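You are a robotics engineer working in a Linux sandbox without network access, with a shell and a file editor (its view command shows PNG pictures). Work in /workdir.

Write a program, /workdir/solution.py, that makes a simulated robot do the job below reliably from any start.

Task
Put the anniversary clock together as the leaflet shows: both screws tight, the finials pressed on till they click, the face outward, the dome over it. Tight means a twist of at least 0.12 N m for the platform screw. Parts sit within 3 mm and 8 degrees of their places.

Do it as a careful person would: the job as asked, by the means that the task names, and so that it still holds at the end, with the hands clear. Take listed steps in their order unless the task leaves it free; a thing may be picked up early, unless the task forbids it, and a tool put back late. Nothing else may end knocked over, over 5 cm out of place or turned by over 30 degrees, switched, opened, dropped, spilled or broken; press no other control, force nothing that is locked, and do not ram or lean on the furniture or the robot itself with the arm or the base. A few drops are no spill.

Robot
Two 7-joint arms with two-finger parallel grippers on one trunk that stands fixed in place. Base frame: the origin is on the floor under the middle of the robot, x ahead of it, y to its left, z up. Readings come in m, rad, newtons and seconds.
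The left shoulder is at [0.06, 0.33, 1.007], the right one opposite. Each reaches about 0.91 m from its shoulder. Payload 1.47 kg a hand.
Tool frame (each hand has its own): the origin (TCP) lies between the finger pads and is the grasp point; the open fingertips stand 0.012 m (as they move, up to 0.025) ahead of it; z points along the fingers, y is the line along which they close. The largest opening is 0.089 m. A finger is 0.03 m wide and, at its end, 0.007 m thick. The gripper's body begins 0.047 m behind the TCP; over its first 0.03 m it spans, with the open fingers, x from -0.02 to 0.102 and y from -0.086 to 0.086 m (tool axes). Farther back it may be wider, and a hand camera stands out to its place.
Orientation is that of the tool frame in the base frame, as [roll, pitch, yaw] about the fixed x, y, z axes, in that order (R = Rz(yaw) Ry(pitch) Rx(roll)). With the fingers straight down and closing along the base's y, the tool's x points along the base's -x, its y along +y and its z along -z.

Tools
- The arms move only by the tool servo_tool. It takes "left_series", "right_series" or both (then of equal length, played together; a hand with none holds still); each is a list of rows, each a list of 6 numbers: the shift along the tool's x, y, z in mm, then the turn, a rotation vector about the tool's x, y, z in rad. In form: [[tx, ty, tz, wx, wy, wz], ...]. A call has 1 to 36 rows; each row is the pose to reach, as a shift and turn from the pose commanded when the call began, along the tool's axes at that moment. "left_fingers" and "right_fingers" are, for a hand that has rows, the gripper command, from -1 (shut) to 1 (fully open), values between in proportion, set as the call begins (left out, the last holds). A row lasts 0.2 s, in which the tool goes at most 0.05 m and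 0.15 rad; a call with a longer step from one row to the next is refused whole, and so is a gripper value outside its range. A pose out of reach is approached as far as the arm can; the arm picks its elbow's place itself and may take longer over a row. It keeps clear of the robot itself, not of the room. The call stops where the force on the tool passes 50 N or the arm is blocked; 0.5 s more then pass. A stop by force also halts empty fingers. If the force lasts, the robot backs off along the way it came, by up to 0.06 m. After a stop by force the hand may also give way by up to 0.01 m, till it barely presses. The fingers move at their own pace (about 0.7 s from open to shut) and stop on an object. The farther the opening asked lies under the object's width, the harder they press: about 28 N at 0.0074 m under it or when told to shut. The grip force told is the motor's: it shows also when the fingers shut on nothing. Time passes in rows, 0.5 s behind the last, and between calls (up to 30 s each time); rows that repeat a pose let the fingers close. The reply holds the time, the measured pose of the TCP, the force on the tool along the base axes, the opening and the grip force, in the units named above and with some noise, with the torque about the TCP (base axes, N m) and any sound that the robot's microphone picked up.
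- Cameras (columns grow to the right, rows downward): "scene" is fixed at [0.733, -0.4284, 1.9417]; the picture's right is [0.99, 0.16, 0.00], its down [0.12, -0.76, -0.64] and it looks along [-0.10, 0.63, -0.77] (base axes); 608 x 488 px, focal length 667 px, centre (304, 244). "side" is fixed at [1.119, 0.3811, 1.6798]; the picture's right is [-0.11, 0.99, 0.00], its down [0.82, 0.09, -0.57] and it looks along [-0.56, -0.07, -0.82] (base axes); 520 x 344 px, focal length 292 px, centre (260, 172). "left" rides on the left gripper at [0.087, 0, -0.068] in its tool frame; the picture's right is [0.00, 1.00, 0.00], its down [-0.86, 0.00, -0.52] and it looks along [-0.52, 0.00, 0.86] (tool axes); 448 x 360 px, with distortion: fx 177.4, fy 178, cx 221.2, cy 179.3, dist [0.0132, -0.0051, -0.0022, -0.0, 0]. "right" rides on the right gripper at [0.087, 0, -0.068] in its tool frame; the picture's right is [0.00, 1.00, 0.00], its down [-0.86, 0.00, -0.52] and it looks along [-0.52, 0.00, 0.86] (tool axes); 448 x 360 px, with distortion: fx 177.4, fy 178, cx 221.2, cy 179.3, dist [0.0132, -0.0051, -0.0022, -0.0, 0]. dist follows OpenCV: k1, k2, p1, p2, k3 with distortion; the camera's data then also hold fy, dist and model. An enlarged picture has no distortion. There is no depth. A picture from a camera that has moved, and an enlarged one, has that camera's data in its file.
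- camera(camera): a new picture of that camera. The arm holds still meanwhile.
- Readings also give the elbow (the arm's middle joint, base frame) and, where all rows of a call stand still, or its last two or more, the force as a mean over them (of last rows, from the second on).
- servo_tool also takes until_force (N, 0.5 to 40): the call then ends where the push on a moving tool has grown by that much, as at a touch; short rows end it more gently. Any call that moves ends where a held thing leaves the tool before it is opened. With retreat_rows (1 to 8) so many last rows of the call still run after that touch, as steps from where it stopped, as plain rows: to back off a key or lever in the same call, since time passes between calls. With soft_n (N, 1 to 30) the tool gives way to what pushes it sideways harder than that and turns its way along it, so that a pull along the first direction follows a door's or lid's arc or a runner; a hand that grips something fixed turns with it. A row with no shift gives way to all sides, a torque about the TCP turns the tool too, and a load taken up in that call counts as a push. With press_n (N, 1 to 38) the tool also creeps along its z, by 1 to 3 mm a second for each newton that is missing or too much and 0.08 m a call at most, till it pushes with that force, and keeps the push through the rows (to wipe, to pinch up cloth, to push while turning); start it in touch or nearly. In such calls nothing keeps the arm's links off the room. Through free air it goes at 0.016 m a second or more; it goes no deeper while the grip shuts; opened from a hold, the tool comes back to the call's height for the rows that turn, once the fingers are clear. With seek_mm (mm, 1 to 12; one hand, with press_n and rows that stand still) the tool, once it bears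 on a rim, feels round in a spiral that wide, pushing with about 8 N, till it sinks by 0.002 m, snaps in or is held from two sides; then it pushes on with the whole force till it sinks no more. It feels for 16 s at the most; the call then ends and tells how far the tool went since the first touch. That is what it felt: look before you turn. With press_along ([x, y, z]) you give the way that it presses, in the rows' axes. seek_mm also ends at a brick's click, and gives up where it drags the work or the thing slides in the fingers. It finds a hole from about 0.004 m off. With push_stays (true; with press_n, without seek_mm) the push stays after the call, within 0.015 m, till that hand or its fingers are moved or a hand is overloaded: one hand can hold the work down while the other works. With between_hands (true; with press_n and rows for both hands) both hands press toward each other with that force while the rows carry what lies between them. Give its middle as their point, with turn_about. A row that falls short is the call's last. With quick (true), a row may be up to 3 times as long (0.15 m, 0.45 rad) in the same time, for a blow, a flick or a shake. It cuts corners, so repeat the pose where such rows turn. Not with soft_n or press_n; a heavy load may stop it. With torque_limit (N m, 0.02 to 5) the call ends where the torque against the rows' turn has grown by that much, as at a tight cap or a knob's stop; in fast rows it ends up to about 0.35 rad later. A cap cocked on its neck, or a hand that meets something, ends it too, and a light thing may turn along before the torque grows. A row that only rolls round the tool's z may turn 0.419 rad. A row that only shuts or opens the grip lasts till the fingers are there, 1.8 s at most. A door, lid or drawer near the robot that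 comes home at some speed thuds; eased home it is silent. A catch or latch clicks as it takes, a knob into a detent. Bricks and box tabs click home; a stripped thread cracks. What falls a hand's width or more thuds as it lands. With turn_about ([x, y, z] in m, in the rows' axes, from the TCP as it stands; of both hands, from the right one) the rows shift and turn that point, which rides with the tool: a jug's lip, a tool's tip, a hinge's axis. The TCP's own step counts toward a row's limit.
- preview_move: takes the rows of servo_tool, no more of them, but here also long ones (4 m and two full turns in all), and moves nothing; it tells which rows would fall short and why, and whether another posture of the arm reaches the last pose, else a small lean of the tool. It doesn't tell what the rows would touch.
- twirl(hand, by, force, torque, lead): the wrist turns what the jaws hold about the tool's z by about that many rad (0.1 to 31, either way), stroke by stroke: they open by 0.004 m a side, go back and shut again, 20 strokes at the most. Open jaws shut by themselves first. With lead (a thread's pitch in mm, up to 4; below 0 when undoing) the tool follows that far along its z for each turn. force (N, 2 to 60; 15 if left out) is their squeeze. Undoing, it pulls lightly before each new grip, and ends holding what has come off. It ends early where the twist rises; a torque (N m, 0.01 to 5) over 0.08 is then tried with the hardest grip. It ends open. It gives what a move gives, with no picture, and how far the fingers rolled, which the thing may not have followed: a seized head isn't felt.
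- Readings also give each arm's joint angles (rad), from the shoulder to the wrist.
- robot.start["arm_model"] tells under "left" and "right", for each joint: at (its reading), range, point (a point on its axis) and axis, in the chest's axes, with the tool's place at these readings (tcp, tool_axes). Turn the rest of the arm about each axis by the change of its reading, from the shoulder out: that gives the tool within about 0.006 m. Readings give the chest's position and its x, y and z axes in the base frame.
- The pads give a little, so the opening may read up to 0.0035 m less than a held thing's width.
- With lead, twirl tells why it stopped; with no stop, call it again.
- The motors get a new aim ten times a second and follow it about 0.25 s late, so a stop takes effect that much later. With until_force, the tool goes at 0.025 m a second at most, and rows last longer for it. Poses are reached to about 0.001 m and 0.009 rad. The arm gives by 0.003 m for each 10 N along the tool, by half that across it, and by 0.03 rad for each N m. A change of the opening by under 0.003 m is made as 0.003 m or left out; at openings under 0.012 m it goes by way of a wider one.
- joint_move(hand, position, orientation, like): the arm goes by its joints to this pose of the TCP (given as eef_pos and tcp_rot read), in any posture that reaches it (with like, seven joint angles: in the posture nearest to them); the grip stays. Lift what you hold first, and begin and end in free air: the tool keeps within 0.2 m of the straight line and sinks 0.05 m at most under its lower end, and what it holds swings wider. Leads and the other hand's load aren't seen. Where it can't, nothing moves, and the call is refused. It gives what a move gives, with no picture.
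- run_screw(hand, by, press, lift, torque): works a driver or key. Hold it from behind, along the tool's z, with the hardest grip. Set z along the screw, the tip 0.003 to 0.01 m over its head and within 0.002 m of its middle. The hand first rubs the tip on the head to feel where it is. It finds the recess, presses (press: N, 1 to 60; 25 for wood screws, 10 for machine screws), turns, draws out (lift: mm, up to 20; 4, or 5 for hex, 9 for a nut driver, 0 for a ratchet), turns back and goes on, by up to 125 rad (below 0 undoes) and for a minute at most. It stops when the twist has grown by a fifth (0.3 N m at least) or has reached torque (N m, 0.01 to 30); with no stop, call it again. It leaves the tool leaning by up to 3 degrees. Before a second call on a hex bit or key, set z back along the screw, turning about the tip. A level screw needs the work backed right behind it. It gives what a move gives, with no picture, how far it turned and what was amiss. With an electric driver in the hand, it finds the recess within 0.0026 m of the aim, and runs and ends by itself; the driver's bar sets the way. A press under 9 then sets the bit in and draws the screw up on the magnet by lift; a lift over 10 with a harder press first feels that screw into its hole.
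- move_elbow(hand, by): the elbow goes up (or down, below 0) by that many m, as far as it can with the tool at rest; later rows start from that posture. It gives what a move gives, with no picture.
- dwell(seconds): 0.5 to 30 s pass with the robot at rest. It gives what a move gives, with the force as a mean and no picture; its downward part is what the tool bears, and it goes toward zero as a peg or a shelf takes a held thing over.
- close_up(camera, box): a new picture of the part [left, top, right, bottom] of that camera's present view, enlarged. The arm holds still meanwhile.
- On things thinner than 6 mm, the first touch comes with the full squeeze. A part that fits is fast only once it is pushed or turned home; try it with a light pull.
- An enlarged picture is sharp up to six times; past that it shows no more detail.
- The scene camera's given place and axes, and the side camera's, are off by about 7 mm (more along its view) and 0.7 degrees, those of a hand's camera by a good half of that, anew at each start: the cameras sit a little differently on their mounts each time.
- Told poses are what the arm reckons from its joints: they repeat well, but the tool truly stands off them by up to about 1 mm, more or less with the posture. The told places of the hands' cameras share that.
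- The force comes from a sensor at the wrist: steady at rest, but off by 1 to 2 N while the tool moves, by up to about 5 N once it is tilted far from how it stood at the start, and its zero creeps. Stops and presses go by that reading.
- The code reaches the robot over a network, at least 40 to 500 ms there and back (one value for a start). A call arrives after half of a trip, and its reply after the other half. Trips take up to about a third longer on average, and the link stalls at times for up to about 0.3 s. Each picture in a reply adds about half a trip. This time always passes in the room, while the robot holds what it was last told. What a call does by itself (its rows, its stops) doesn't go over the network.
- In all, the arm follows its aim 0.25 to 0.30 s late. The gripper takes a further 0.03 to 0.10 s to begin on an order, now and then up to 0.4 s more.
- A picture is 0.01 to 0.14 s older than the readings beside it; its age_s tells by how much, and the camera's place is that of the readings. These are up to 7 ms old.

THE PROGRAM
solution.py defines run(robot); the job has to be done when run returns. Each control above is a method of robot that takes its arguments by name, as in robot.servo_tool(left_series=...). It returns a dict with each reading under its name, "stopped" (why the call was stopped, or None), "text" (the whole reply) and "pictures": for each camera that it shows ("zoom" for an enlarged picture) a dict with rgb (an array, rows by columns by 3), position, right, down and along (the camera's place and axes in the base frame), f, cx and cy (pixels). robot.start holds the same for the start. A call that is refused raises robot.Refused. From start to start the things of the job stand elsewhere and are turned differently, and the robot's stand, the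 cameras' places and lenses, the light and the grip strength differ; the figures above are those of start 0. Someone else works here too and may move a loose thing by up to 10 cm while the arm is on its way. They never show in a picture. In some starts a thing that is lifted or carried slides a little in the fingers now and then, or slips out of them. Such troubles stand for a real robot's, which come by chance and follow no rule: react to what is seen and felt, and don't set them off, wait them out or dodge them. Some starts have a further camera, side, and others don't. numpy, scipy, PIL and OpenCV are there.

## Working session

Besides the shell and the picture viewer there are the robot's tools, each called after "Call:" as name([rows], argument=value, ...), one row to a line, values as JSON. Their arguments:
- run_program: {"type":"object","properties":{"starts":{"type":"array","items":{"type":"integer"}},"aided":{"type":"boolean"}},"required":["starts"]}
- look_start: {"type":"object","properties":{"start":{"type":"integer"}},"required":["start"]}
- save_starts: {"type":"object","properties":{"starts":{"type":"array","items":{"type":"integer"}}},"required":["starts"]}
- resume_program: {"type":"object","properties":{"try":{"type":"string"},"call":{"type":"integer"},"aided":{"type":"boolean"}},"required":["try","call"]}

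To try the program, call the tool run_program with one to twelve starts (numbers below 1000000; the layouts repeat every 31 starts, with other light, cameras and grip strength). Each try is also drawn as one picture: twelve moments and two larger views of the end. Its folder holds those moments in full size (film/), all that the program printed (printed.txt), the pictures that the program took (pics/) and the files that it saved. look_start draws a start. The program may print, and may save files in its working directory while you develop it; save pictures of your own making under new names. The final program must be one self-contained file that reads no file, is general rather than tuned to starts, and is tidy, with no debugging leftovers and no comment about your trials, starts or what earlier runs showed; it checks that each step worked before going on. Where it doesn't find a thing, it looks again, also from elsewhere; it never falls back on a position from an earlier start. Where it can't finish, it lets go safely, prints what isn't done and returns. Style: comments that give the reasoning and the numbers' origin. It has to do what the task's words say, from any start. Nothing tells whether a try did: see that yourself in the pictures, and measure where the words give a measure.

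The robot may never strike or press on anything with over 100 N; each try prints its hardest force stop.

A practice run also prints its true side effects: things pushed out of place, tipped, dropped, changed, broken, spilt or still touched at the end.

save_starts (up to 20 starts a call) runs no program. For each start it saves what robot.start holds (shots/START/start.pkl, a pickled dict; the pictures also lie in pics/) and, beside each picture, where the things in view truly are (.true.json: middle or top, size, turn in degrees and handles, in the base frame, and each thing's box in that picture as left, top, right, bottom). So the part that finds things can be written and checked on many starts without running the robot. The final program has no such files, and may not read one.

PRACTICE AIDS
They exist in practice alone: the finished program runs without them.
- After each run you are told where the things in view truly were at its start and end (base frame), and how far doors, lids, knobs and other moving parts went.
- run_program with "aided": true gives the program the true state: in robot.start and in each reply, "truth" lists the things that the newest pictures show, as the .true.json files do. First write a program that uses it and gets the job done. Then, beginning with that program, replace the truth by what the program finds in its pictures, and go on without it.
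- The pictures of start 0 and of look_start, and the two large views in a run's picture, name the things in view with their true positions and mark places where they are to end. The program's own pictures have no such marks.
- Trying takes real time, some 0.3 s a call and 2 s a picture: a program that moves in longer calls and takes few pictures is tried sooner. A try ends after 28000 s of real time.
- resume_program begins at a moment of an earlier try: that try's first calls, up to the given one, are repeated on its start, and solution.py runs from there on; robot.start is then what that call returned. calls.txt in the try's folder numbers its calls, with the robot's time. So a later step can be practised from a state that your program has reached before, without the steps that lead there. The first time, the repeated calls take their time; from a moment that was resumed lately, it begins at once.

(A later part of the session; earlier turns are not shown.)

```bash
cd /workdir; sed -n 233,490p src/i_job.py
```

```text
        # With the camera on the handle's side, the handle would hide the blade.
        grips, plans = [g for g in driver.kind.grips if g.camera_high and g.pose[2, 0] < 0], []
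        for arm in arms:
            passing = best_plan(driver, self.takes(arm, driver, BY_NECK))
            passing.passes_to = best_plan(driver, *strokes(self.other(arm), FROM_BEHIND))
            passing.cost += passing.passes_to.cost + 1
            plans += [passing, best_plan(driver, self.takes(arm, driver, grips), *strokes(arm, grips))]
        plan = cheapest([Plan()] + plans)
        self.note("plan driver", plan.arm and plan.arm.name, plan.cost, plan.passes_to and plan.passes_to.cost, plan.grip and to_row(inv(plan.grip.pose)) * 1000)
        return plan

    def sweep_plan(self, thing):
        """A straight push with the shut fingers that brings a hemmed-in part into the open: arm, first and last pose."""
        world, best, (boxes, corners) = self.world, (np.inf, None), hand_shape(0.0)
        points, others = apply(thing.pose, thing.solid.cloud), cKDTree(Room(world, [thing]).fine)
        floor, rooms = world.ground(points).min(), {arm: self.room(arm, [thing]) for arm in self.arms}
        for arm, way in itertools.product(self.arms, ROUND[:, :3, 0]):
            # It must stay on its level, and not be driven into anything.
            passed, across = [points + s * way for s in (0.005, 0.01, 0.02, 0.03, 0.04)], np.cross(UP, way)
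            free = [others.query(moved)[0].min() for moved in passed]
            if np.diff([others.query(points)[0].min()] + free)[:2].min() < -MM or (world.ground(passed) != floor).any():
                continue
            for spin, lean, aside, height in itertools.product(spins(4), (0, 0.3, 0.6), (0, 4, -4, 8, -8), (2, 5)):
                z = np.sin(lean) * unit((thing.middle - arm.shoulder) * [1, 1, 0]) - np.cos(lean) * UP
                T = frame(thing.middle + aside * MM * across, z, way) @ spin @ shift(z=-fingertip(0))
                T = raised(T, floor + height * MM - apply(T, corners)[:, 2].min())
                path = [shift(*s * way) @ T for s in np.arange(-thing.solid.radius - 0.02, 0.021, 0.008)]
                path = [raised(path[0], 0.04), raised(path[0], 0.02)] + path
                cost = (arm.strain(np.array(path)).max() + 2 * lean + abs(aside) / 8 + height / 8
                        + tightness(min(free[2:]), 0.02, 0.003))
                if cost < best[0] and box_gaps(points, T, boxes[:1], 1)[0] < -2 * MM:
                    cost += tightness(min(min(rooms[arm].gap(P, boxes, corners)) for P in path), 4 * MM, MM)
                    best = min(best, (cost, (arm, path[2], path[-1])), key=lambda pair: pair[0])
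        self.note("sweep", best[0])
        return best[1]

    def stowing_plan(self, arms, driver):
        grips, home = driver.kind.grips, self.world.boards[1].pose @ self.cradle
        return cheapest(best_plan(driver, self.takes(arm, driver, grips),
                                  Stances(arm, self.room(arm, [driver]), grips, home @ ROUND, 0.03, LET_GO_BY))
                        for arm in arms)


class Fitter(Planner):
    HARD = 7    # a plan's cost from which it has several tight spots

    def take(self, things, planning, clearings=2):
        """Choose a part and a grip, look closely, choose the grip again by what was seen, and pick the part up."""
        if not things:
            raise Trouble("the part is nowhere to be seen")
        first = planning(self.arms, things)
        thing = first.thing or things[0]
        views = self.examine(first.arm or self.nearer_arm(thing.middle), thing)
        if thing.solid is SCREWDRIVER and self.cradle is None:
            self.cradle = inv(self.world.boards[1].pose) @ thing.pose
        plan = planning([first.arm], [thing]) if first.arm else first
        if plan.cost > first.cost + 1 or not plan.arm:
            plan = planning(self.arms, [thing])
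        other = clearings and plan.cost > self.HARD and self.hindrance(thing, planning, plan.cost)
        if other:
            aside = self.take([other], lambda arms, _: self.aside_plan(arms, other, thing), 0)
            self.set_down(aside.arm, aside.put)
            return self.take([thing], planning, clearings - 1)
        if not plan.arm:
            if thing.solid.radius < 0.02:
                self.sweep_out(thing)
            raise Trouble(f"no hand can take the {thing.kind.name} as it lay")
        self.latest = plan
        self.pick(plan, views)
        return self.hand_over(plan.arm).plan if plan.passes_to else plan

    def sweep_out(self, thing):
        sweep = self.sweep_plan(thing)
        if sweep:
            arm, first, last = sweep
            self.travel(arm, raised(first, 0.04), raised(first, 0.02), opening=0)
            why = arm.go(first, last, step=3 * MM, until_force=4)
            self.note("swept", why, (arm.pose - last)[:3, 3] * 1000)
            self.move(arm, raised(arm.aim, 0.04), step=0.015)

    def lay_aside(self, arm):
        """Set a held part down on any free spot: in one of its rests if the arm can, else just as it hangs."""
        (thing, held), grip = arm.held, arm.plan.grip
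        thing.pose = arm.pose @ held
        rests = [(rest, k) for k, rest in enumerate(thing.kind.rests)] + [(grounded(thing.solid, thing.pose), 6)]
        plan = best_plan(thing, self.layings(arm, thing, [Grip(inv(held), grip.point, grip.width, 0)], rests, arm))
        if plan.arm:
            self.set_down(arm, plan.put, look=False)

    def free_hands(self):
        """After a trouble: put down what a hand still holds, and get the fingers up and away from the work."""
        self.world.doubt()
        for remedy in (self.feel_hold, lambda arm: self.put_back(arm, look=False), self.lay_aside, self.lay_aside):
            for arm in self.arms:
                with contextlib.suppress(Trouble):
                    if arm.held:
                        remedy(arm)
        for arm in self.arms:
            with contextlib.suppress(Trouble):
                if not arm.held and arm.aim[2, 3] < self.world.table + 0.22:
                    arm.grip(arm.opening + OPEN_BY)
                    arm.go(backed(arm.aim, 0.04), step=0.01)

    def bring(self, seats):
        """One carry: to one of these like seats, or to a place for a better grip."""
        if len(self.loose(seats[0].kind)) < len(seats) and self.search_seats(seats):
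            return
        if seats[0].kind.name == "platform":
            self.sight_rods()
        plan = self.take(self.loose(seats[0].kind), lambda arms, things: self.plan(arms, things, seats))
        if plan.seat:
            self.insert(plan.arm, plan.seat)
            self.detours = 0
        else:
            self.set_down(plan.arm, plan.put)
            self.detours += 1

    def search_seats(self, seats):
        """A part that is missing from the table may have dropped onto its place. Returns whether one sits there well."""
        for seat in seats:
            goal, views = self.goal(seat), []
            thing = part(seat.kind.name, goal)
            for _ in range(2):
                views.append(self.look(self.nearer_arm(thing.middle), thing.middle, thing.solid.radius + 0.004, views))
            thing.pose, share = max((self.refit(thing, views, FREE, 2 * MM, raised(goal, lift))
                                     for lift in np.arange(0, min(seat.entry, 0.012) + 0.003, 0.003)), key=lambda fitted: fitted[1])
            self.note("on seat", thing, thing.pose, views, share, to_row(inv(goal) @ thing.pose) * 1000)
            if share > 0.55 and all(norm(other.middle - thing.middle) > 0.005 for other in self.loose(seat.kind)):
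                self.world.parts.append(thing)
                off = (thing.pose - goal)[:3, 3]
                if (norm(off[:2]) < 1.2 * MM and angle(thing.pose[:3, 2], UP) < 0.1
                        and off[2] < (SHANK + 0.3 if seat in self.screws else 2) * MM):
                    thing.pose, thing.host, seat.thing = goal, self.host(seat), thing
                    return True
        return False

    def glimpse(self, arm, point, radius):
        view = self.snap(arm, point, radius)
        view.hidden_by += [(thing.solid, view.tool @ pose) for thing, pose in filter(None, [arm.held])]
        return view

    def measure_host(self, arm, seat):
        """Fit what this seat is on in the held part's own view, so that the camera's errors cancel."""
        base, host = self.base, self.host(seat)
        if host.solid in (BASE, PENDULUM):    # from higher seats the base is hidden
            # Only its rods tell how the round base is turned, and the pillars hide them.
            bare = not any(other.thing for other in self.seats if other.kind.name == "pillar")
            self.follow(arm, base, [0, 0, 0.035], 0.085, [0.002, 0.002, 2e-4, 1e-3, 1e-3, 0.02 if bare else 5e-4])
        if host is not base:
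            doubt = [6e-4, 6e-4, 2e-4, 0.003, 0.003, 0.06] if host.solid is PENDULUM else [0.001, 0.001, 2e-4, 0.003, 0.003, 0.02]
            self.follow(arm, host, host.solid.middle * [1, 1, 0.7], host.solid.radius * 0.85, doubt)

    def follow(self, arm, thing, place, radius, doubt):
        view = self.glimpse(arm, apply(thing.pose, place), radius)
        pose, share = self.refit(thing, [view], belief(doubt), 2.5 * MM)
        self.note("host", thing, pose, [view], share, to_row(inv(thing.pose) @ pose) * 1000)
        if share < 0.27:
            raise Trouble(f"the {thing.kind.name} is not where it was")
        carrier = thing if thing.solid is PENDULUM else self.base    # all else sits on pins, with hardly any play
        self.world.shift_with_load(carrier, pose @ inv(thing.pose) @ carrier.pose)

    def sight_mark(self, arm, seat):
        """By how much a seat's pin, its rod's end or the screw in that is off its believed place; None if it doesn't show."""
        solid, guess = FINIAL_PIN if seat.kind.name == "finial" else SCREW if seat.snug else ROD_END, self.goal(seat)
        view = self.glimpse(arm, apply(guess, solid.middle), 0.015)
        prior = belief([0.002, 0.002, 1e-5, 1e-4, 1e-4, 1e-4])
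        pose, share = max((fit(solid, shift(x, y) @ guess, [view], prior, reach=1.5 * MM)
                           for x in (0, -0.002, 0.002) for y in (0, -0.002, 0.002)), key=lambda fitted: fitted[1])
        # The flatter the view, the more an error in the height passes for one along the line of sight.
        off, sight = (pose - guess)[:3, 3], unit(view.pose[:3, 3] - guess[:3, 3])
        off -= sight * [1, 1, 0] * (off @ sight) / (1 + 14 * sight[2] ** 2)
        self.note("mark", Thing(solid, guess), pose, [view], share, off * 1000, sight[2])
        return off if share > 0.5 else None

    def aim_at(self, arm, seats):
        """Correct the clock's place by a close look at one rod or pin, and its turn too by a look at both rods."""
        offs = [self.sight_mark(arm, seat) for seat in seats]
        if any(off is None for off in offs):
            raise Trouble(f"the {seats[0].kind.name}'s place is not where it was")
        across = (self.goal(seats[-1]) - self.goal(seats[0]))[:3, 3]
        yaw = np.cross(across, offs[-1] - offs[0])[2] / (2 * ROD * MM) ** 2
        self.world.shift_with_load(self.base, shift(*np.mean(offs, axis=0)) @ self.base.pose @ turn(z=yaw))

    def sight_rods(self):
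        """With an empty hand right over the clock, both rods show between the fingers."""
        top = apply(self.base.pose, [0, 0, ROD_TOP * MM + 0.04])
        arm, T = min(((arm, frame(top, -UP, s * self.base.pose[:3, 0])) for arm in self.arms for s in SIDES),
                     key=lambda pair: pair[0].strain(pair[1], 1) + norm(pair[0].pose[:3, 3] - top))
        self.travel(arm, T, opening=FULL_OPENING)
        self.measure_host(arm, self.screws[0])
        self.aim_at(arm, self.screws)

    def line_up(self, arm, goal):
        """Come straight down to a pose. The joints stick by up to 0.7 mm, but hardly sideways after such a move."""
        thing, pose = arm.held
        ends = apply(pose, [(s * ROD * MM * (thing.solid is PLATFORM), 0, 0) for s in SIDES])
        for patience in (0.25, 0.3, 0.35, 0.45, 0.6):
            self.move(arm, raised(goal, 0.008), goal, step=0.008)
            off = apply(arm.pose, ends) - apply(goal, ends)
            self.note("line up", off[0] * 1000)
            if lengths(off[:, :2]).max() < patience * MM:
                break

    def insert(self, arm, seat):
        thing, name, spin = arm.held[0], seat.kind.name, inv(raised(self.goal(seat), seat.release)) @ arm.plan.put

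        def tool(height):
            return shift(*nudge[:2], height) @ self.goal(seat) @ spin @ inv(arm.held[1])

        def look():
            self.in_hand(arm)
            self.measure_host(arm, seat)
            if name in ("screw", "finial"):
                self.aim_at(arm, [seat])

        nudge = np.zeros(3)
        self.travel(arm, tool(seat.clear + 0.025), tool(seat.clear + 0.012))
        self.link.sounds = ""
        if seat.clear > seat.entry:
            look()
            self.line_up(arm, tool(seat.clear + 0.003))
            self.move(arm, tool(seat.entry + 0.012), step=5 * MM, until_force=5)
        # Holes and pins have about 0.6 mm of play; after two misses, places that far aside are tried all round.
        for nudge in [nudge, nudge] + [0.7 * MM * level(k * np.pi / 3) for k in (0, 3, 1, 4, 2, 5)]:
            look()
            self.line_up(arm, tool(seat.entry + 0.003))
            self.feel_hold(arm)
            if (self.stand if name == "screw" else self.lower)(arm, seat, tool):
                break
            self.move(arm, raised(arm.aim, seat.entry + 0.012 - self.short_by(arm, tool)), step=0.008)
        else:
            self.move(arm, tool(seat.clear + 0.025), step=0.015)
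            raise Trouble(f"the {name} does not go onto its place")
        self.let_go(arm)
        thing.pose, thing.host, seat.thing = self.goal(seat) @ spin, self.host(seat), thing
        seat.snug = name == "finial" and self.link.clicked
        if name != "screw":
            self.confirm(arm, seat)

    @staticmethod
    def short_by(arm, tool):
        return arm.pose[2, 3] - tool(0)[2, 3]

    def lower(self, arm, seat, tool):
        """Down onto the seat: gently, then firmly enough for a chamfer to guide the part, then feeling round.

        A part that is well on its pin or in its socket counts as put on: let go, it finds its own way down,
        while lifting it again would pull out what it is stuck on.
        """
        well_on, touched, unloaded = max(seat.entry - 0.004, 1.5 * MM), False, arm.reading("force")[2]
        for force in (4, 9):
            poses = [arm.aim]
            for height, step in ((seat.entry - 0.004, 1.2 * MM), (0.002, 5 * MM), (-0.004 - 0.0003 * force, MM)):
                if height < self.short_by(arm, tool) - MM:
                    poses += between(poses[-1], tool(height), step)
            touched = bool(arm.play(poses[1:], until_force=force)) or touched
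            self.note("lowered", touched, (arm.pose[:3, 3] - tool(0)[:3, 3]) * 1000, arm.reading("force"))
            # After a touch the arm gives way a little, so a seated part reads up to 1.5 mm high.
```

```bash
cd /workdir; sed -n 1,300p src/h_hands.py
```

```text
# ---------------------------------------------------------------- looking, picking up and putting down

class Hands:
    def __init__(self, robot):
        self.robot, self.link = robot, Link(robot)
        self.arms = [Arm(self.link, name) for name in HANDS]
        self.lens = {name: robot.start["pictures"][name] for name in HANDS}
        self.world = None

    # ------------------------------------------------------------ moving

    def room(self, arm, but=(), extra=None):
        """What is in this arm's way; unless told otherwise, the other hand is taken to be at rest."""
        return Room(self.world, [*but, *(arm.held or ())[:1]], [(HAND, self.other(arm).rest)] if extra is None else extra)

    def other(self, arm):
        return self.arms[arm is self.arms[0]]

    def move(self, arm, *stations, **options):
        why = arm.go(*stations, **options)
        if why:
            raise Stuck(f"the {arm.name} arm stopped: {why}")

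    def cross_over(self, arm, goal, *then, opening=None):
        other = self.other(arm)
        beside = [(HAND, other.pose)] + [(thing.solid, other.pose @ pose) for thing, pose in filter(None, [other.held])]
        up, postures, down = route(arm, self.room(arm, extra=beside), goal, max(arm.opening, opening or 0))
        if up:
            self.move(arm, *up)
        for joints in postures:
            arm.swing_to(joints)
        self.move(arm, *down, *then, opening=opening)

    def park(self, arm):
        if norm((arm.pose - arm.rest)[:3, 3]) > 0.02:
            self.cross_over(arm, arm.rest)

    def travel(self, arm, goal, *then, opening=None):
        self.park(self.other(arm))
        try:
            self.cross_over(arm, goal, *then, opening=opening)
        except NoWay:    # from the rest there may be one
            self.park(arm)
            self.cross_over(arm, goal, *then, opening=opening)

    # ------------------------------------------------------------ pictures

    def enlarged(self, arm, centre, half):
        """An undistorted picture of a part of the hand camera's field: its centre and half its height in pixels."""
        size = np.array(self.lens[arm.name]["rgb"].shape[1::-1])
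        half = np.clip(half, size[1] / 12, size[1] / 2) * size / size[1]
        centre = np.clip(centre, half, size - half)
        box = [int(round(v)) for v in (*(centre - half), *(centre + half))]
        # A picture is older than the pose told with it, so it only counts if the arm has not moved meanwhile.
        before = (arm.pose @ CAMERA_MOUNT)[:3, 3]
        for _ in range(5):
            picture = self.robot.close_up(camera=arm.name, box=box)["pictures"]["zoom"]
            if norm(picture["position"] - before) < 0.35 * MM:
                break
            before = np.array(picture["position"])
        return picture

    def view(self, arm, picture):
        view = View(picture, arm.eye)
        view.hidden_by = [(fingers(arm.opening), view.tool)]
        return view

    def snap(self, arm, point, radius):
        lens = self.lens[arm.name]
        x, y, z = apply(inv(arm.pose @ CAMERA_MOUNT @ arm.eye.offset), point)
        scale = lens["f"] / max(z, 0.03)
        centre = np.array([lens["cx"] + x * scale, lens["cy"] + y * scale])
        return self.view(arm, self.enlarged(arm, centre, radius * scale * np.hypot(1, np.hypot(x, y) / z)))

    def panorama(self, arm):
        """The hand camera's field above the fingers, three times as sharp, from six enlarged pictures."""
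        lens, whole = self.lens[arm.name], None
        height, width = lens["rgb"].shape[:2]
        for place in itertools.product((1 / 6, 3 / 6, 5 / 6), (1 / 6, 3 / 6)):
            tile = self.enlarged(arm, np.multiply(place, (width, height)), height / 6 + 3)
            whole = whole or dict(tile, rgb=np.zeros((2 * height, 3 * width, 3), np.uint8),
                                  **{key: 3 * lens[key] for key in ("f", "cx", "cy")})
            s = whole["f"] / tile["f"]
            to_whole = np.array([[s, 0, whole["cx"] - s * tile["cx"]], [0, s, whole["cy"] - s * tile["cy"]]])
            cv2.warpAffine(tile["rgb"], to_whole, (3 * width, 2 * height), whole["rgb"], borderMode=cv2.BORDER_TRANSPARENT)
        return self.view(arm, whole)

    def vantage(self, arm, point, radius, earlier, barred, distance=None, slant=0.6, bearings=(0, -0.35), facing=UP):
        """A pose from which the camera sees a place freely, from another side than the earlier views, and unlike the barred ones.

        About 35 degrees off the vertical is best: from straight above, flat brass glares white.
        """
        room, out = self.room(arm), azimuth(point - arm.shoulder)
        tools = np.array([arm.posed(point, np.sin(lean) * level(out + side) - np.cos(lean) * UP, twist)
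                          for lean, side in [(0, 0)] + list(itertools.product((0.3, 0.55, 0.8, 1.05), (-1, -0.5, 0, 0.5, 1)))
                          for twist in np.arange(-2.4, 2.5, 0.4)])
        options = []
        for far, bearing in itertools.product((1, 1.25, 1.6, 2.1), bearings):
            way = far * (distance or max(0.15, 0.09 + 1.3 * radius))
            T = tools.copy()
            T[:, :3, 3] = point - T[:, :3, :3] @ apply(CAMERA_MOUNT, way * np.array([0, np.sin(bearing), np.cos(bearing)]))
            sight = (T @ CAMERA_MOUNT)[:, :3, 3] - point
            sight /= lengths(sight)[:, None]
            cost = (arm.strain(T) + 2 * np.abs(np.arccos(sight[:, 2]) - slant) + 1.5 * (far - 1)
                    + 0.5 * lengths(T[:, :3, 3] - arm.pose[:3, 3]) + 8 * np.maximum(0.35 - np.abs(sight @ facing), 0))
            cost[(T[:, 2, :3] @ hand_shape(FULL_OPENING)[1].T).min(1) + T[:, 2, 3] < self.world.unseen] = np.inf
            for view in earlier:
                cost += 3 * np.maximum(0.8 - np.arccos(np.clip(sight @ unit(view.pose[:3, 3] - point), -1, 1)), 0)
            for other in barred:
                cost += 5 * np.maximum(1 - lengths((T - other)[:, :3, 3]) / 0.1, 0)
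            options += [(c, pose, s, way) for c, pose, s in zip(cost, T, sight) if np.isfinite(c)]
        best = np.inf, None
        for cost, T, sight, way in sorted(options, key=lambda option: option[0]):
            if cost >= best[0]:
                break
            along = (room.coarse - point) @ sight
            aside = lengths(room.coarse - point - np.outer(along, sight))
            cost += 2 * ((along > radius + 0.008) & (along < way) & (aside < min(radius, 0.02) + 0.006)).any()
            if (cost < best[0] and room.free(arm, T, FULL_OPENING if arm.held is None else arm.opening) > 0.015
                    and room.suits(arm, T)):
                best = cost, T
        if best[1] is None:
            raise Trouble("no place to look from")
        return best[1]

    def take_post(self, arm, point, radius, earlier, **wishes):
        barred = []
        for _ in range(4):
            barred.append(self.vantage(arm, point, radius, earlier, barred, **wishes))
            with contextlib.suppress(NoWay):
                return self.travel(arm, barred[-1], opening=None if arm.held else FULL_OPENING)
        raise Trouble("no way to a place to look from")

    def look(self, arm, point, radius, earlier=(), **wishes):
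        self.take_post(arm, point, radius, earlier, **wishes)
        return self.snap(arm, point, radius + 0.012)

    def refit(self, thing, views, prior=FREE, reach=3 * MM, pose=None):
        """The thing's pose by these views, and how much of its outline they bear out."""
        others = self.world.near(thing.middle, thing.solid.radius + 0.06, [thing] + [a.held[0] for a in self.arms if a.held])
        guess = thing.pose if pose is None else pose
        pose, share = fit(thing.solid, guess, views, prior, others, reach)
        if thing.solid is DOME:    # from above, its thin ring is seen edge-on and hardly shows
            share = max(share, fit(KNOB, pose, views, belief([3e-4] * 3 + [1e-3] * 3), others, MM)[1])
        if thing.solid is FACE and sum(dial_shows(view, pose, others) for view in views) < -0.08:
            share = 0.0
        if thing.kind.round:    # its spin doesn't show, and must not wander
            pose = pose @ turn(z=-to_row(inv(guess) @ pose)[5])
        return pose, share

    # ------------------------------------------------------------ picking up and putting down

    def pick(self, plan, views):
        arm, grip, thing = plan.arm, plan.grip, plan.thing
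        spin = inv(thing.pose) @ plan.taken
        self.travel(arm, backed(plan.taken @ grip.pose, 0.04),
                    backed(plan.taken @ grip.pose, 0.022), opening=grip.width + plan.spare + 0.01)
        # A last look, for someone may have moved it meanwhile.
        view = self.snap(arm, thing.middle, thing.solid.radius + 0.008)
        pose, share = self.refit(thing, views + [view], self.resting_belief(thing.pose))
        _, there = self.refit(thing, [view], belief([3e-4] * 3 + [0.02] * 3), MM, pose)
        self.note("last look", thing, pose, [view], share, there)
        if there < (0.2 if thing.solid is SCREW else 0.3):    # steel has faint edges on the grey table
            raise Trouble(f"the {thing.kind.name} is no longer where it was")
        thing.pose = pose
        goal = pose @ spin @ grip.pose
        self.move(arm, backed(goal, 0.02), backed(goal, 0.012), opening=grip.width + plan.spare, step=0.008)
        self.grasp(plan, pose @ spin)
        self.move(arm, backed(arm.aim, 0.012), backed(arm.aim, 0.04), step=0.012)

    def grasp(self, plan, pose):
        """The last stretch to a part that has this pose, and the grip."""
        arm, grip, thing, goal = plan.arm, plan.grip, plan.thing, pose @ plan.grip.pose
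        grip.cost += 0.7    # unless it works now, another grip is tried next
        if arm.go(goal, step=2 * MM, until_force=4) and norm(arm.pose[:3, 3] - goal[:3, 3]) > 2 * MM:
            raise Trouble(f"the fingers met something on their way to the {thing.kind.name}")
        arm.grip(0 if grip.rough else max(grip.width - 0.008, 0))
        self.note("grip", thing.kind.name, grip.width, arm.opening, to_row(inv(goal) @ arm.pose) * 1000)
        if grip.rough:
            grip.width = max(arm.opening, 4 * MM)
        if abs(arm.opening - grip.width) > (4.5 if thing.solid is SCREWDRIVER else 2) * MM:    # its handle isn't round
            raise Trouble(f"the fingers closed to {arm.opening / MM:.1f} mm on the {thing.kind.name}")
        grip.cost -= 0.7
        # The pads centre the part and square it up; only its place and lean in their plane stay as they were.
        at_point = inv(grip.pose) @ shift(*grip.point)
        at_point[:3, :3] = np.eye(3)
        error = to_row(inv(at_point) @ inv(arm.pose) @ goal @ at_point) * [1, 0, 1, 0, 1, 0]
        arm.gripped = at_point @ from_row(error) @ inv(at_point) @ inv(grip.pose)
        arm.held, arm.plan, arm.width = (thing, arm.gripped), plan, arm.opening

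    def meeting(self, giver, plan):
        """A pose of the held part that suits both hands, and its spin in the taking one.

        It lies low, off the clock and well inside the table's edge, so that little would come of it if the part fell.
        """
        taker, room, options = plan.arm, self.room(giver, extra=()), []
        driver, rim = plan.thing.solid is SCREWDRIVER, ConvexHull(self.world.top).equations
        turns = np.concatenate([frame([0, 0, 0], np.sin(tilt) * level(s * bearing) + np.cos(tilt) * UP, UP) @ ROUND
                                for tilt in ((0.6, 0.8, 1.0) if driver else (0.8, 1.0, 1.2, 1.4))
                                for bearing in (1.6, 2.0, 2.4) for s in SIDES])
        for *place, height in itertools.product((0.46, 0.54, 0.62, 0.68, 0.74), np.arange(-0.12, 0.29, 0.08), (0.14, 0.2, 0.26, 0.34)):
            poses, inside = shift(*place, self.world.table + height) @ turns, -(rim[:, :2] @ place + rim[:, 2]).max()
            risk = 4 * height + 8 * max(0.18 - inside, 0) + 15 * max(0.15 - norm(place - self.base.middle[:2]), 0)
            for spin in spins(4) if driver else spins(4)[1::2]:    # the driver's handle has four flats
                hands = (giver, poses @ inv(giver.held[1])), (taker, poses @ spin @ plan.grip.pose)
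                cost = sum(np.maximum(arm.strain(T), arm.strain(T @ shift(z=-0.08))) + T[:, 2, 2]
                           + np.where(T[:, 1, 2] * arm.shoulder[1] < -0.1, 0, np.inf) for arm, T in hands)
                options += [(cost[k] + risk, poses[k], spin) for k in np.argsort(cost)[:12:3] if np.isfinite(cost[k])]
        for _, pose, spin in sorted(options, key=lambda option: option[0]):
            if all(room.free(arm, T, 0.05) > 0.015 and room.suits(arm, T)
                   for arm, at in ((giver, pose @ inv(giver.held[1])), (taker, pose @ spin @ plan.grip.pose))
                   for T in (at, at @ shift(z=-0.08))):
                self.note("meeting", pose[:3, 3] * 1000, pose[:3, 2], _)
                return pose, spin
        raise Trouble("no place where the hands can meet")

    def hand_over(self, giver):
        plan = giver.plan.passes_to
        taker, (pose, spin) = plan.arm, self.meeting(giver, plan)
        self.travel(giver, pose @ inv(giver.held[1]))
        (self.sight_blade if plan.thing.solid is SCREWDRIVER else self.feel_hold)(giver)
        pose = giver.pose @ giver.held[1] @ spin
        self.cross_over(taker, *[pose @ plan.grip.pose @ shift(z=-back) for back in (0.08, 0.035)], opening=plan.grip.width + 0.016)
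        try:
            self.grasp(plan, self.sight_offer(plan, pose) if plan.thing.solid is SCREW else pose)
            plan.passes_to = giver.plan
        finally:    # one hand keeps it, whatever happens
            free = giver if taker.held else taker
            free.held = None
            free.grip(free.opening + 0.016)
            self.move(free, free.aim @ shift(z=-0.08), step=0.015)
        return taker

    def sight_offer(self, plan, pose):
        """The two arms disagree by a millimetre or two, so the taking hand looks at the screw from two sides."""
        arm, giver, views = plan.arm, self.other(plan.arm), []
        for aside, back, opening in ((-0.06, 0.03, 0.04), (0, 0.008, 0.02)):
            self.move(arm, pose @ plan.grip.pose @ shift(aside, 0, -back), opening=opening, step=0.015)
            views.append(self.snap(arm, apply(pose, SCREW.middle), 0.014))
        prior, behind = belief([0.002] * 3 + [0.03, 0.03, 1e-3]), [(fingers(giver.opening), giver.pose)]
        seen, share = max((fit(SCREW, pose @ shift(*np.multiply(off, 1.2 * MM)), views, prior, behind, 1.5 * MM)
                           for off in [np.zeros(3), *np.eye(3), *-np.eye(3)]), key=lambda fitted: fitted[1])
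        self.note("offer", plan.thing, seen, views, share, to_row(inv(pose) @ seen) * 1000)
        if share < 0.4:
            raise Trouble("the screw does not show in the other hand")
        pose = shift(*apply(seen, plan.grip.point) - apply(pose, plan.grip.point)) @ pose
        self.move(arm, pose @ plan.grip.pose @ shift(z=-0.008), opening=plan.grip.width + OPEN_BY)
        return pose

    def put_back(self, arm, look=True):
        if arm.plan.grip in FROM_BEHIND:
            arm = self.hand_over(arm)
        self.set_down(arm, arm.plan.taken, look)

    @staticmethod
    def resting_belief(pose):
        return FLAT if abs(pose[2, 2]) > 0.99999 else FREE

    def pads(self, arm):
        """The tool's axes at the pinched place, in the held part's frame."""
        return inv(arm.gripped) @ shift(*apply(arm.gripped, arm.plan.grip.point))

    @staticmethod
    def feel_hold(arm):
        thing = arm.held[0]
        if arm.opening < max(arm.plan.grip.width - 7 * MM, MM):    # the fingers have closed on nothing
            arm.held = None
        if abs(arm.opening - arm.width) > (4 if thing.solid is SCREWDRIVER else 2.5) * MM or not arm.held:
            raise Trouble(f"the {thing.kind.name} has slipped")

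    def in_hand(self, arm):
        """Look at the held part, and allow for any slide in the fingers."""
        if arm.held[0].solid is SCREWDRIVER:
            return self.sight_blade(arm)
        self.feel_hold(arm)
        thing, pose, pads = arm.held[0], arm.gripped, self.pads(arm)
        view = self.snap(arm, apply(arm.pose @ pose, thing.solid.middle), thing.solid.radius + 0.008)
        held, reach = view.tool @ pose, 1.5 * MM + 0.03 * thing.solid.radius
        seen, share = self.refit(thing, [view], belief([4e-4, 2e-4, 8e-4, 0.005, 0.01, 0.005], pads), reach, held)
        if share < 0.55:
            # It may have slid down or swung. One view shows little of that, so it has to fit clearly better.
            prior = belief([8e-4, 2e-4, 15e-4, 0.008, 0.04, 0.008], pads)
            slid = max((self.refit(thing, [view], prior, reach, backed(held @ pads, -drop * MM) @ turn(y=lean) @ inv(pads))
                        for drop in (0, 3, 6, 9) for lean in (0, 0.12, -0.12)), key=lambda fitted: fitted[1])
            if slid[1] > max(share + 0.18, 0.66):
                seen, share = slid
                arm.gripped = inv(view.tool) @ seen
        if share < 0.25:
            raise Trouble(f"the {thing.kind.name} does not sit in the fingers as it was taken")
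        self.note("in hand", thing, seen, [view], share, to_row(inv(pads) @ inv(pose) @ inv(view.tool) @ seen @ pads) * 1000)
        arm.held = thing, inv(view.tool) @ seen

    def sight_blade(self, arm):
        """The screwdriver may have swung between the pads; its blade shows best by how much."""
        self.feel_hold(arm)
        (driver, before), pads = arm.held, self.pads(arm)
        view = self.snap(arm, apply(arm.pose @ before, BLADE.middle), 0.02)
        prior, held = belief([1e-4, 1e-4, 1e-4, 0.02, 0.04, 0.02], pads), view.tool @ before
        guesses = [held @ pads @ turn(x, y) @ inv(pads) for x in (-0.015, 0.015) for y in np.arange(-0.12, 0.13, 0.03)]
        pose, share = max((fit(BLADE, T, [view], prior, [(HANDLE, T)], 2 * MM, spacing=3) for T in guesses),
```

```bash
cd /workdir; sed -n 300,572p src/h_hands.py
```

```text
        pose, share = max((fit(BLADE, T, [view], prior, [(HANDLE, T)], 2 * MM, spacing=3) for T in guesses),
                          key=lambda fitted: fitted[1] - 10 * norm((fitted[0] - held)[:3, 3]))
        self.note("blade", Thing(BLADE, pose), pose, [view], share, (pose - held)[:3, 3] * 1000)
        if share < 0.42:
            raise Trouble("the driver's blade is not where it should be")
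        arm.held = driver, inv(view.tool) @ pose

    def let_go(self, arm):
        (thing, pose), arm.held = arm.held, None
        thing.pose = arm.pose @ pose
        arm.grip(max(arm.plan.grip.width, arm.opening) + arm.plan.grip.let_go_by)
        self.move(arm, backed(arm.aim, 0.01), backed(arm.aim, 0.04), step=0.015)

    def set_down(self, arm, pose, look=True):
        def tool(height):
            return raised(pose @ inv(arm.held[1]), height)

        self.travel(arm, tool(0.03), tool(0.014))
        if look and not arm.plan.grip.rough:
            self.in_hand(arm)
        self.move(arm, tool(0.012))
        lowest = apply(pose, arm.held[0].solid.points)
        aloft = (lowest[:, 2] - self.world.ground(lowest)).min() > 0.004 and arm.held[0].solid is WEIGHT
        why = arm.go(tool(0 if aloft else -0.003), step=1.5 * MM, until_force=3)
        self.note("set down", bool(why), (arm.pose[:3, 3] - tool(0)[:3, 3]) * 1000)
        self.let_go(arm)

    def note(self, *what):
        pass


# ---------------------------------------------------------------- taking stock

DESK = 0.74     # a desk's usual height; only for the first search, after which it is measured


class Scout(Hands):
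    def __init__(self, robot):
        super().__init__(robot)
        self.base, self.vantages, self.sightings = None, {}, []
        self.blanks = []    # places where a close look did not bear out a find

    def glance(self):
        """Find the boards roughly, with all cameras as they stand."""
        pictures = self.robot.start["pictures"]
        for _ in range(3):
            poses = find_boards([View(picture, Eye()) for picture in pictures.values()], DESK + BOARD_THICK)
            if poses:
                self.world = World(DESK)
                self.world.boards = [Thing(solid, T) for solid, T in zip((LEFT_BOARD, RIGHT_BOARD), poses)]
                self.settle_in()
                return
            pictures = {name: self.robot.camera(camera=name)["pictures"][name] for name in pictures}
        raise Trouble("the two boards are nowhere to be seen")

    def settle_in(self):
        """Each hand rests above everything, and as far to its own side as the walls allow.

        Where the robot stands askew to the table, the nearer arm has room behind it, back to the other shoulder.
        """
        ahead = [apply(inv(self.world.centre), arm.shoulder)[1] for arm in self.arms]
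        for arm, own in zip(self.arms, ahead):
            arm.rear += max(own - min(ahead) - 0.1, 0)
            rests = [arm.posed(arm.shoulder + 0.4 * level(np.sign(arm.shoulder[1]) * bearing) + 0.2 * UP, -UP, 0)
                     for bearing in np.arange(0.3, -0.45, -0.1)]
            arm.rest = max(rests, key=lambda T: min(self.room(arm, extra=()).free(arm, T, FULL_OPENING), 0.015))

    def nearer_arm(self, point):
        return min(self.arms, key=lambda arm: norm(arm.shoulder - point))

    def sight_fingers(self, arm, opening):
        """The fingers are the camera's best yardstick: they stand at a known place, right where the work is."""
        arm.grip(opening)
        view = self.snap(arm, apply(arm.pose, [0, 0, 0.008]), opening / 2 + 0.022)
        (solid, pose), view.hidden_by = view.hidden_by[0], []
        self.sightings.append(Sighting(solid, pose, belief([1e-5] * 6), [view]))

    def overview(self, afresh):
        """Two panoramas of each third of the table, the outer ones by their own hands; afresh, from other sides than before."""
        views, thirds = [], [apply(self.world.centre, [along, 0.02, 0]) for along in (-0.28, 0, 0.28)]
        for k in sorted(range(3), key=lambda k: min(norm(thirds[k] - arm.pose[:3, 3]) for arm in self.arms)):
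            arm = [self.arms[0], self.nearer_arm(thirds[1]), self.arms[1]][k]
            earlier = self.vantages.get(k, [])[-2:] if afresh else []
            for opening in (0.05, 0.02):
                self.take_post(arm, thirds[k], 0.02, earlier, distance=0.42, slant=0.4, bearings=(-0.25,))
                views.append(self.panorama(arm))
                earlier.append(views[-1])
                if k not in self.vantages:
                    self.sight_fingers(arm, opening)
            self.vantages[k] = earlier
        return views

    def measure_boards(self, views):
        world = self.world
        poses = find_boards(views, world.table + BOARD_THICK) or [board.pose for board in world.boards]
        prior = belief([0.02, 0.02, 1e-4 if self.base else 0.02, 1e-3, 1e-3, 0.1])
        if self.base:
            for board, pose in zip(world.boards, poses):
                board.pose = fit(board.solid, pose, views, prior, reach=0.012, rounds=6)[0]
            return
        boards = [Sighting(board.solid, pose, prior, views) for board, pose in zip(world.boards, poses)]
        calibrate(boards, 0.014)
        self.sightings += boards
        calibrate(self.sightings, 0.006)
        # A board's dark side blends with its edge, which makes it seem a millimetre lower than it is.
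        self.set_table(np.mean([board.pose[2, 3] for board in boards]) + MM - BOARD_THICK, boards)
        around = np.vstack([apply(board.pose, 1.15 * board.solid.cloud) for board in boards])
        for eye in {view.eye for view in views}:
            samples = [view.tones[..., 2][tuple(pixels[view.inside(pixels)].astype(int).T[::-1])]
                       for view in views if view.eye is eye for pixels in [view.project(around)]]
            eye.table_red = np.percentile(np.concatenate(samples), 40)

    def set_table(self, height, boards):
        self.world.table = height
        for board, seen in zip(self.world.boards, boards):
            board.pose = raised(seen.pose, height + BOARD_THICK - seen.pose[2, 3])

    def sight_base(self, base):
        """The base's pose by three close views. Only its rods and what is on them tell its turn, so every turn is tried."""
        arm, views = self.nearer_arm(base.middle), []
        for _ in range(3):
            views.append(self.look(arm, base.middle, 0.075, views))
        load = [(thing.solid, inv(base.pose) @ thing.pose) for thing in self.world.parts if thing.host]
        upper = Solid([Piece(apply(T, piece.points) / MM, piece.stuff)
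                       for solid, T in [(RODS, np.eye(4))] + load for piece in solid.pieces])
        near = self.world.near(base.middle, 0.15, [thing for thing in self.world.parts if thing.host or thing is base])
        pose, share = fit(DISC, upright(base.pose), views, belief([0.005] * 3 + [1e-3] * 3), near, 4 * MM)
        if share < 0.4:
            raise Trouble("the base is not where it was")
        pose, share = max((fit(upper, pose @ turn(z=yaw), views, belief([2e-4] * 3 + [1e-3, 1e-3, 0.1]), [(DISC, pose)], rounds=3)
                           for yaw in np.radians(np.arange(-90, 90, 6))), key=lambda fitted: fitted[1])
        self.note("base turn", Thing(upper, pose), pose, views, share, to_row(inv(base.pose) @ pose) * 1000)
        if share < 0.3:
            raise Trouble("the base's rods are not to be seen")
        return pose, views

    def adopt_base(self, base):
        """The close views of the base also settle the table's height and the rest of the camera's offset."""
        pose, views = self.sight_base(base)
        boards, prior, others = self.sightings[-2:], belief([0.005, 0.005, 0.005, 1e-3, 1e-3, 0.1]), []
        with contextlib.suppress(Trouble):
            for _ in range(3):
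                others.append(self.look(self.other(self.nearer_arm(base.middle)), base.middle, 0.075, others))
        # Each arm has its own errors, so each gets its own pose of the base.
        self.sightings += [Sighting(BASE, pose, prior, seen) for seen in (others, views)]
        calibrate(self.sightings, 3 * MM)
        calibrate(self.sightings, 2 * MM)
        self.note("bases", (self.sightings[-1].pose - self.sightings[-2].pose)[:3, 3] * 1000, len(others), [to_row(arm.eye.offset) * 1000 for arm in self.arms])
        base.pose = self.sightings[-1].pose
        self.set_table(base.pose[2, 3], boards)
        self.base = base

    def follow_base(self, pose, noise):
        """Believe a new pose of the base only if it differs by more than the noise of the views that gave it."""
        ends = [(s * ROD * MM, 0, 0) for s in SIDES]
        if lengths((apply(pose, ends) - apply(self.base.pose, ends))[:, :2]).max() > noise:
            self.world.shift_with_load(self.base, raised(pose, self.base.pose[2, 3] - pose[2, 3]))

    def survey(self, afresh=False):
        """Find anew where everything is; only what is already fitted on the base is kept."""
        world = self.world
        world.doubt()
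        views = self.overview(afresh)
        self.measure_boards(views)
        self.take_stock(views)
        if len(world.parts) < sum(kind.count for kind in KINDS.values()) or not world.scenery:
            self.take_stock(views + self.overview(True))
        if not (world.scenery and self.loose(KINDS["base"]) and any(thing.solid is DOME for thing in world.parts)):
            raise Trouble("the base, the dome or the leaflet is nowhere to be seen")
        world.unseen = 0.0
        if self.base:
            self.follow_base(self.sight_base(self.base)[0], MM)
        else:
            self.adopt_base(self.loose(KINDS["base"])[0])

    def take_stock(self, views):
        world = self.world
        coarse = Search(world, views, world.centre[:3, 3], 0.7, 4 * MM)
        world.top = coarse.table_top()
        coarse.keep_to(world.top)
        for board in world.boards:
            coarse.explain(board)
        world.scenery = list(filter(None, [coarse.leaflet()])) or world.scenery
        world.parts = [thing for thing in world.parts if thing.host]
        search = Search(world, views, world.centre[:3, 3], 0.6, 1.5 * MM)
        search.keep_to(world.top, *world.scenery)
        for thing in world.boards + world.scenery:
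            search.explain(thing, 2 * MM if thing in world.boards else 8 * MM)

        base = next(search.parts([KINDS["base"]]), None)
        if self.base:
            if base:    # its turn doesn't show from afar
                self.follow_base(shift(*(base.pose - self.base.pose)[:3, 3]) @ self.base.pose, 3 * MM)
            base = self.base
        world.parts += [base] if base else []
        for thing in world.parts:
            search.explain(thing)
        dome = search.dome()
        small = [kind for name, kind in KINDS.items() if name not in ("base", "dome")]
        for thing in itertools.chain(filter(None, [dome]), search.parts(small)):
            world.parts.append(thing)
            search.explain(thing)
        # Finds beyond the kit's count are glints or shadows: the least clear go, and those that failed a close look.
        for kind in small:
            found = sorted((thing for thing in world.parts if thing.kind is kind), key=self.credit, reverse=True)
            for thing in found[kind.count:]:
                world.parts.remove(thing)
        self.note("survey", views)

    def credit(self, thing):
        too_far = norm((thing.middle - self.nearer_arm(thing.middle).shoulder)[:2]) > 0.9
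        return thing.share + 9 * bool(thing.host) - 0.3 * (too_far + sum(norm(thing.middle - place) < 0.01 for place in self.blanks))

    def loose(self, kind):
        return [thing for thing in self.world.parts if thing.kind is kind and not thing.host]

    def examine(self, arm, thing):
        """Settle a part's pose from two sides, and from a third if those leave doubt."""
        views = []
        for enough in (None, 0.62, 0.4):
            views.append(self.look(arm, thing.middle, thing.solid.radius, views,
                                   facing=thing.pose[:3, 1] if thing.solid is FACE else UP))
            if enough:
                pose, share = self.likeliest_pose(thing, views)
                self.note("examine", thing, pose, views, share)
                if share > enough or share > 0.4 and thing.solid.radius > 0.02:
                    thing.pose = pose
                    return views
        self.blanks.append(thing.middle)
        raise Trouble(f"the {thing.kind.name} is not where it was")

    def likeliest_pose(self, thing, views):
        """Try the other ways of lying too, which look alike from afar."""
        def merit(fitted):
            points = apply(fitted[0], thing.solid.points)
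            ground = self.world.ground(points.mean(0) + [(x, y, 0) for x in (-0.006, 0.006) for y in (-0.006, 0.006)]).min()
            # A screw's plain underside is little more than the flange's rim, which fits an upright screw as well.
            plain = thing.solid is SCREW and fitted[0][2, 2] < -0.9
            return fitted[1] - 100 * max(ground - 1.5 * MM - points[:, 2].min(), 0) - 0.1 * plain

        kind, turns = thing.kind, spins(2) if thing.solid is FACE else spins(1)
        pose, _ = max((self.refit(thing, views, reach=4 * MM, pose=raised(thing.pose @ spin, lift))
                       for lift in (0, 0.006, -0.006) for spin in turns), key=merit)
        middle = pose @ shift(*thing.solid.middle)
        rivals = [pose, thing.pose]
        if kind.name in ("weight", "screw"):
            rivals += [shift(*middle[:3, 3] - apply(T, thing.solid.middle)) @ T for T in rough_poses(kind, 3)]
            places = [thing.middle, middle[:3, 3]]
            if len(views) > 2:    # two views left doubt, so search more widely
                places += [thing.middle + 3.5 * MM * level(way) for way in np.arange(6) * np.pi / 3]
            for _ in range(2):    # even in a wrong rest, the best fit comes nearer to the right place
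                fits = [self.refit(thing, views, self.resting_belief(T), 3 * MM, shift(*place[:2], self.world.ground(place)) @ T)
                        for T in rough_poses(kind, 3) for place in places]
                rivals += [T for T, _ in fits]
                places = [apply(max(fits, key=merit)[0], thing.solid.middle)]
        elif kind.name == "movement":
            rivals.append(middle @ turn(z=np.pi) @ shift(*-thing.solid.middle))
        elif kind.name == "platform":    # its faces differ only by the pins, which can't fail to show if they are on top
            down, up = sorted((pose, pose @ shift(z=PLATFORM_THICK * MM) @ turn(x=np.pi)), key=lambda T: T[2, 2])
            pins = fit(PLATE_PINS, up, views, belief([5e-4] * 3 + [0.01] * 3), [(PLATE, up)], 1.5 * MM)[1]
            self.note("pins", pins)
            rivals = [up if pins > 0.35 else down]
        pose, share = max((self.refit(thing, views, self.resting_belief(T), 1.5 * MM, T) for T in rivals), key=merit)
        # A part that stands nearly upright stands quite upright, unless that fits clearly worse.
        if abs(pose[2, 2]) > 0.99:
            about = shift(*apply(pose, thing.solid.middle))
            level_pose = about @ swing(np.sign(pose[2, 2]) * pose[:3, 2], UP) @ inv(about) @ pose
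            level_pose, level_share = self.refit(thing, views, FLAT, MM, level_pose)
            if level_share > share - 0.04:
                pose, share = level_pose, level_share
        return pose, merit((pose, share))
```

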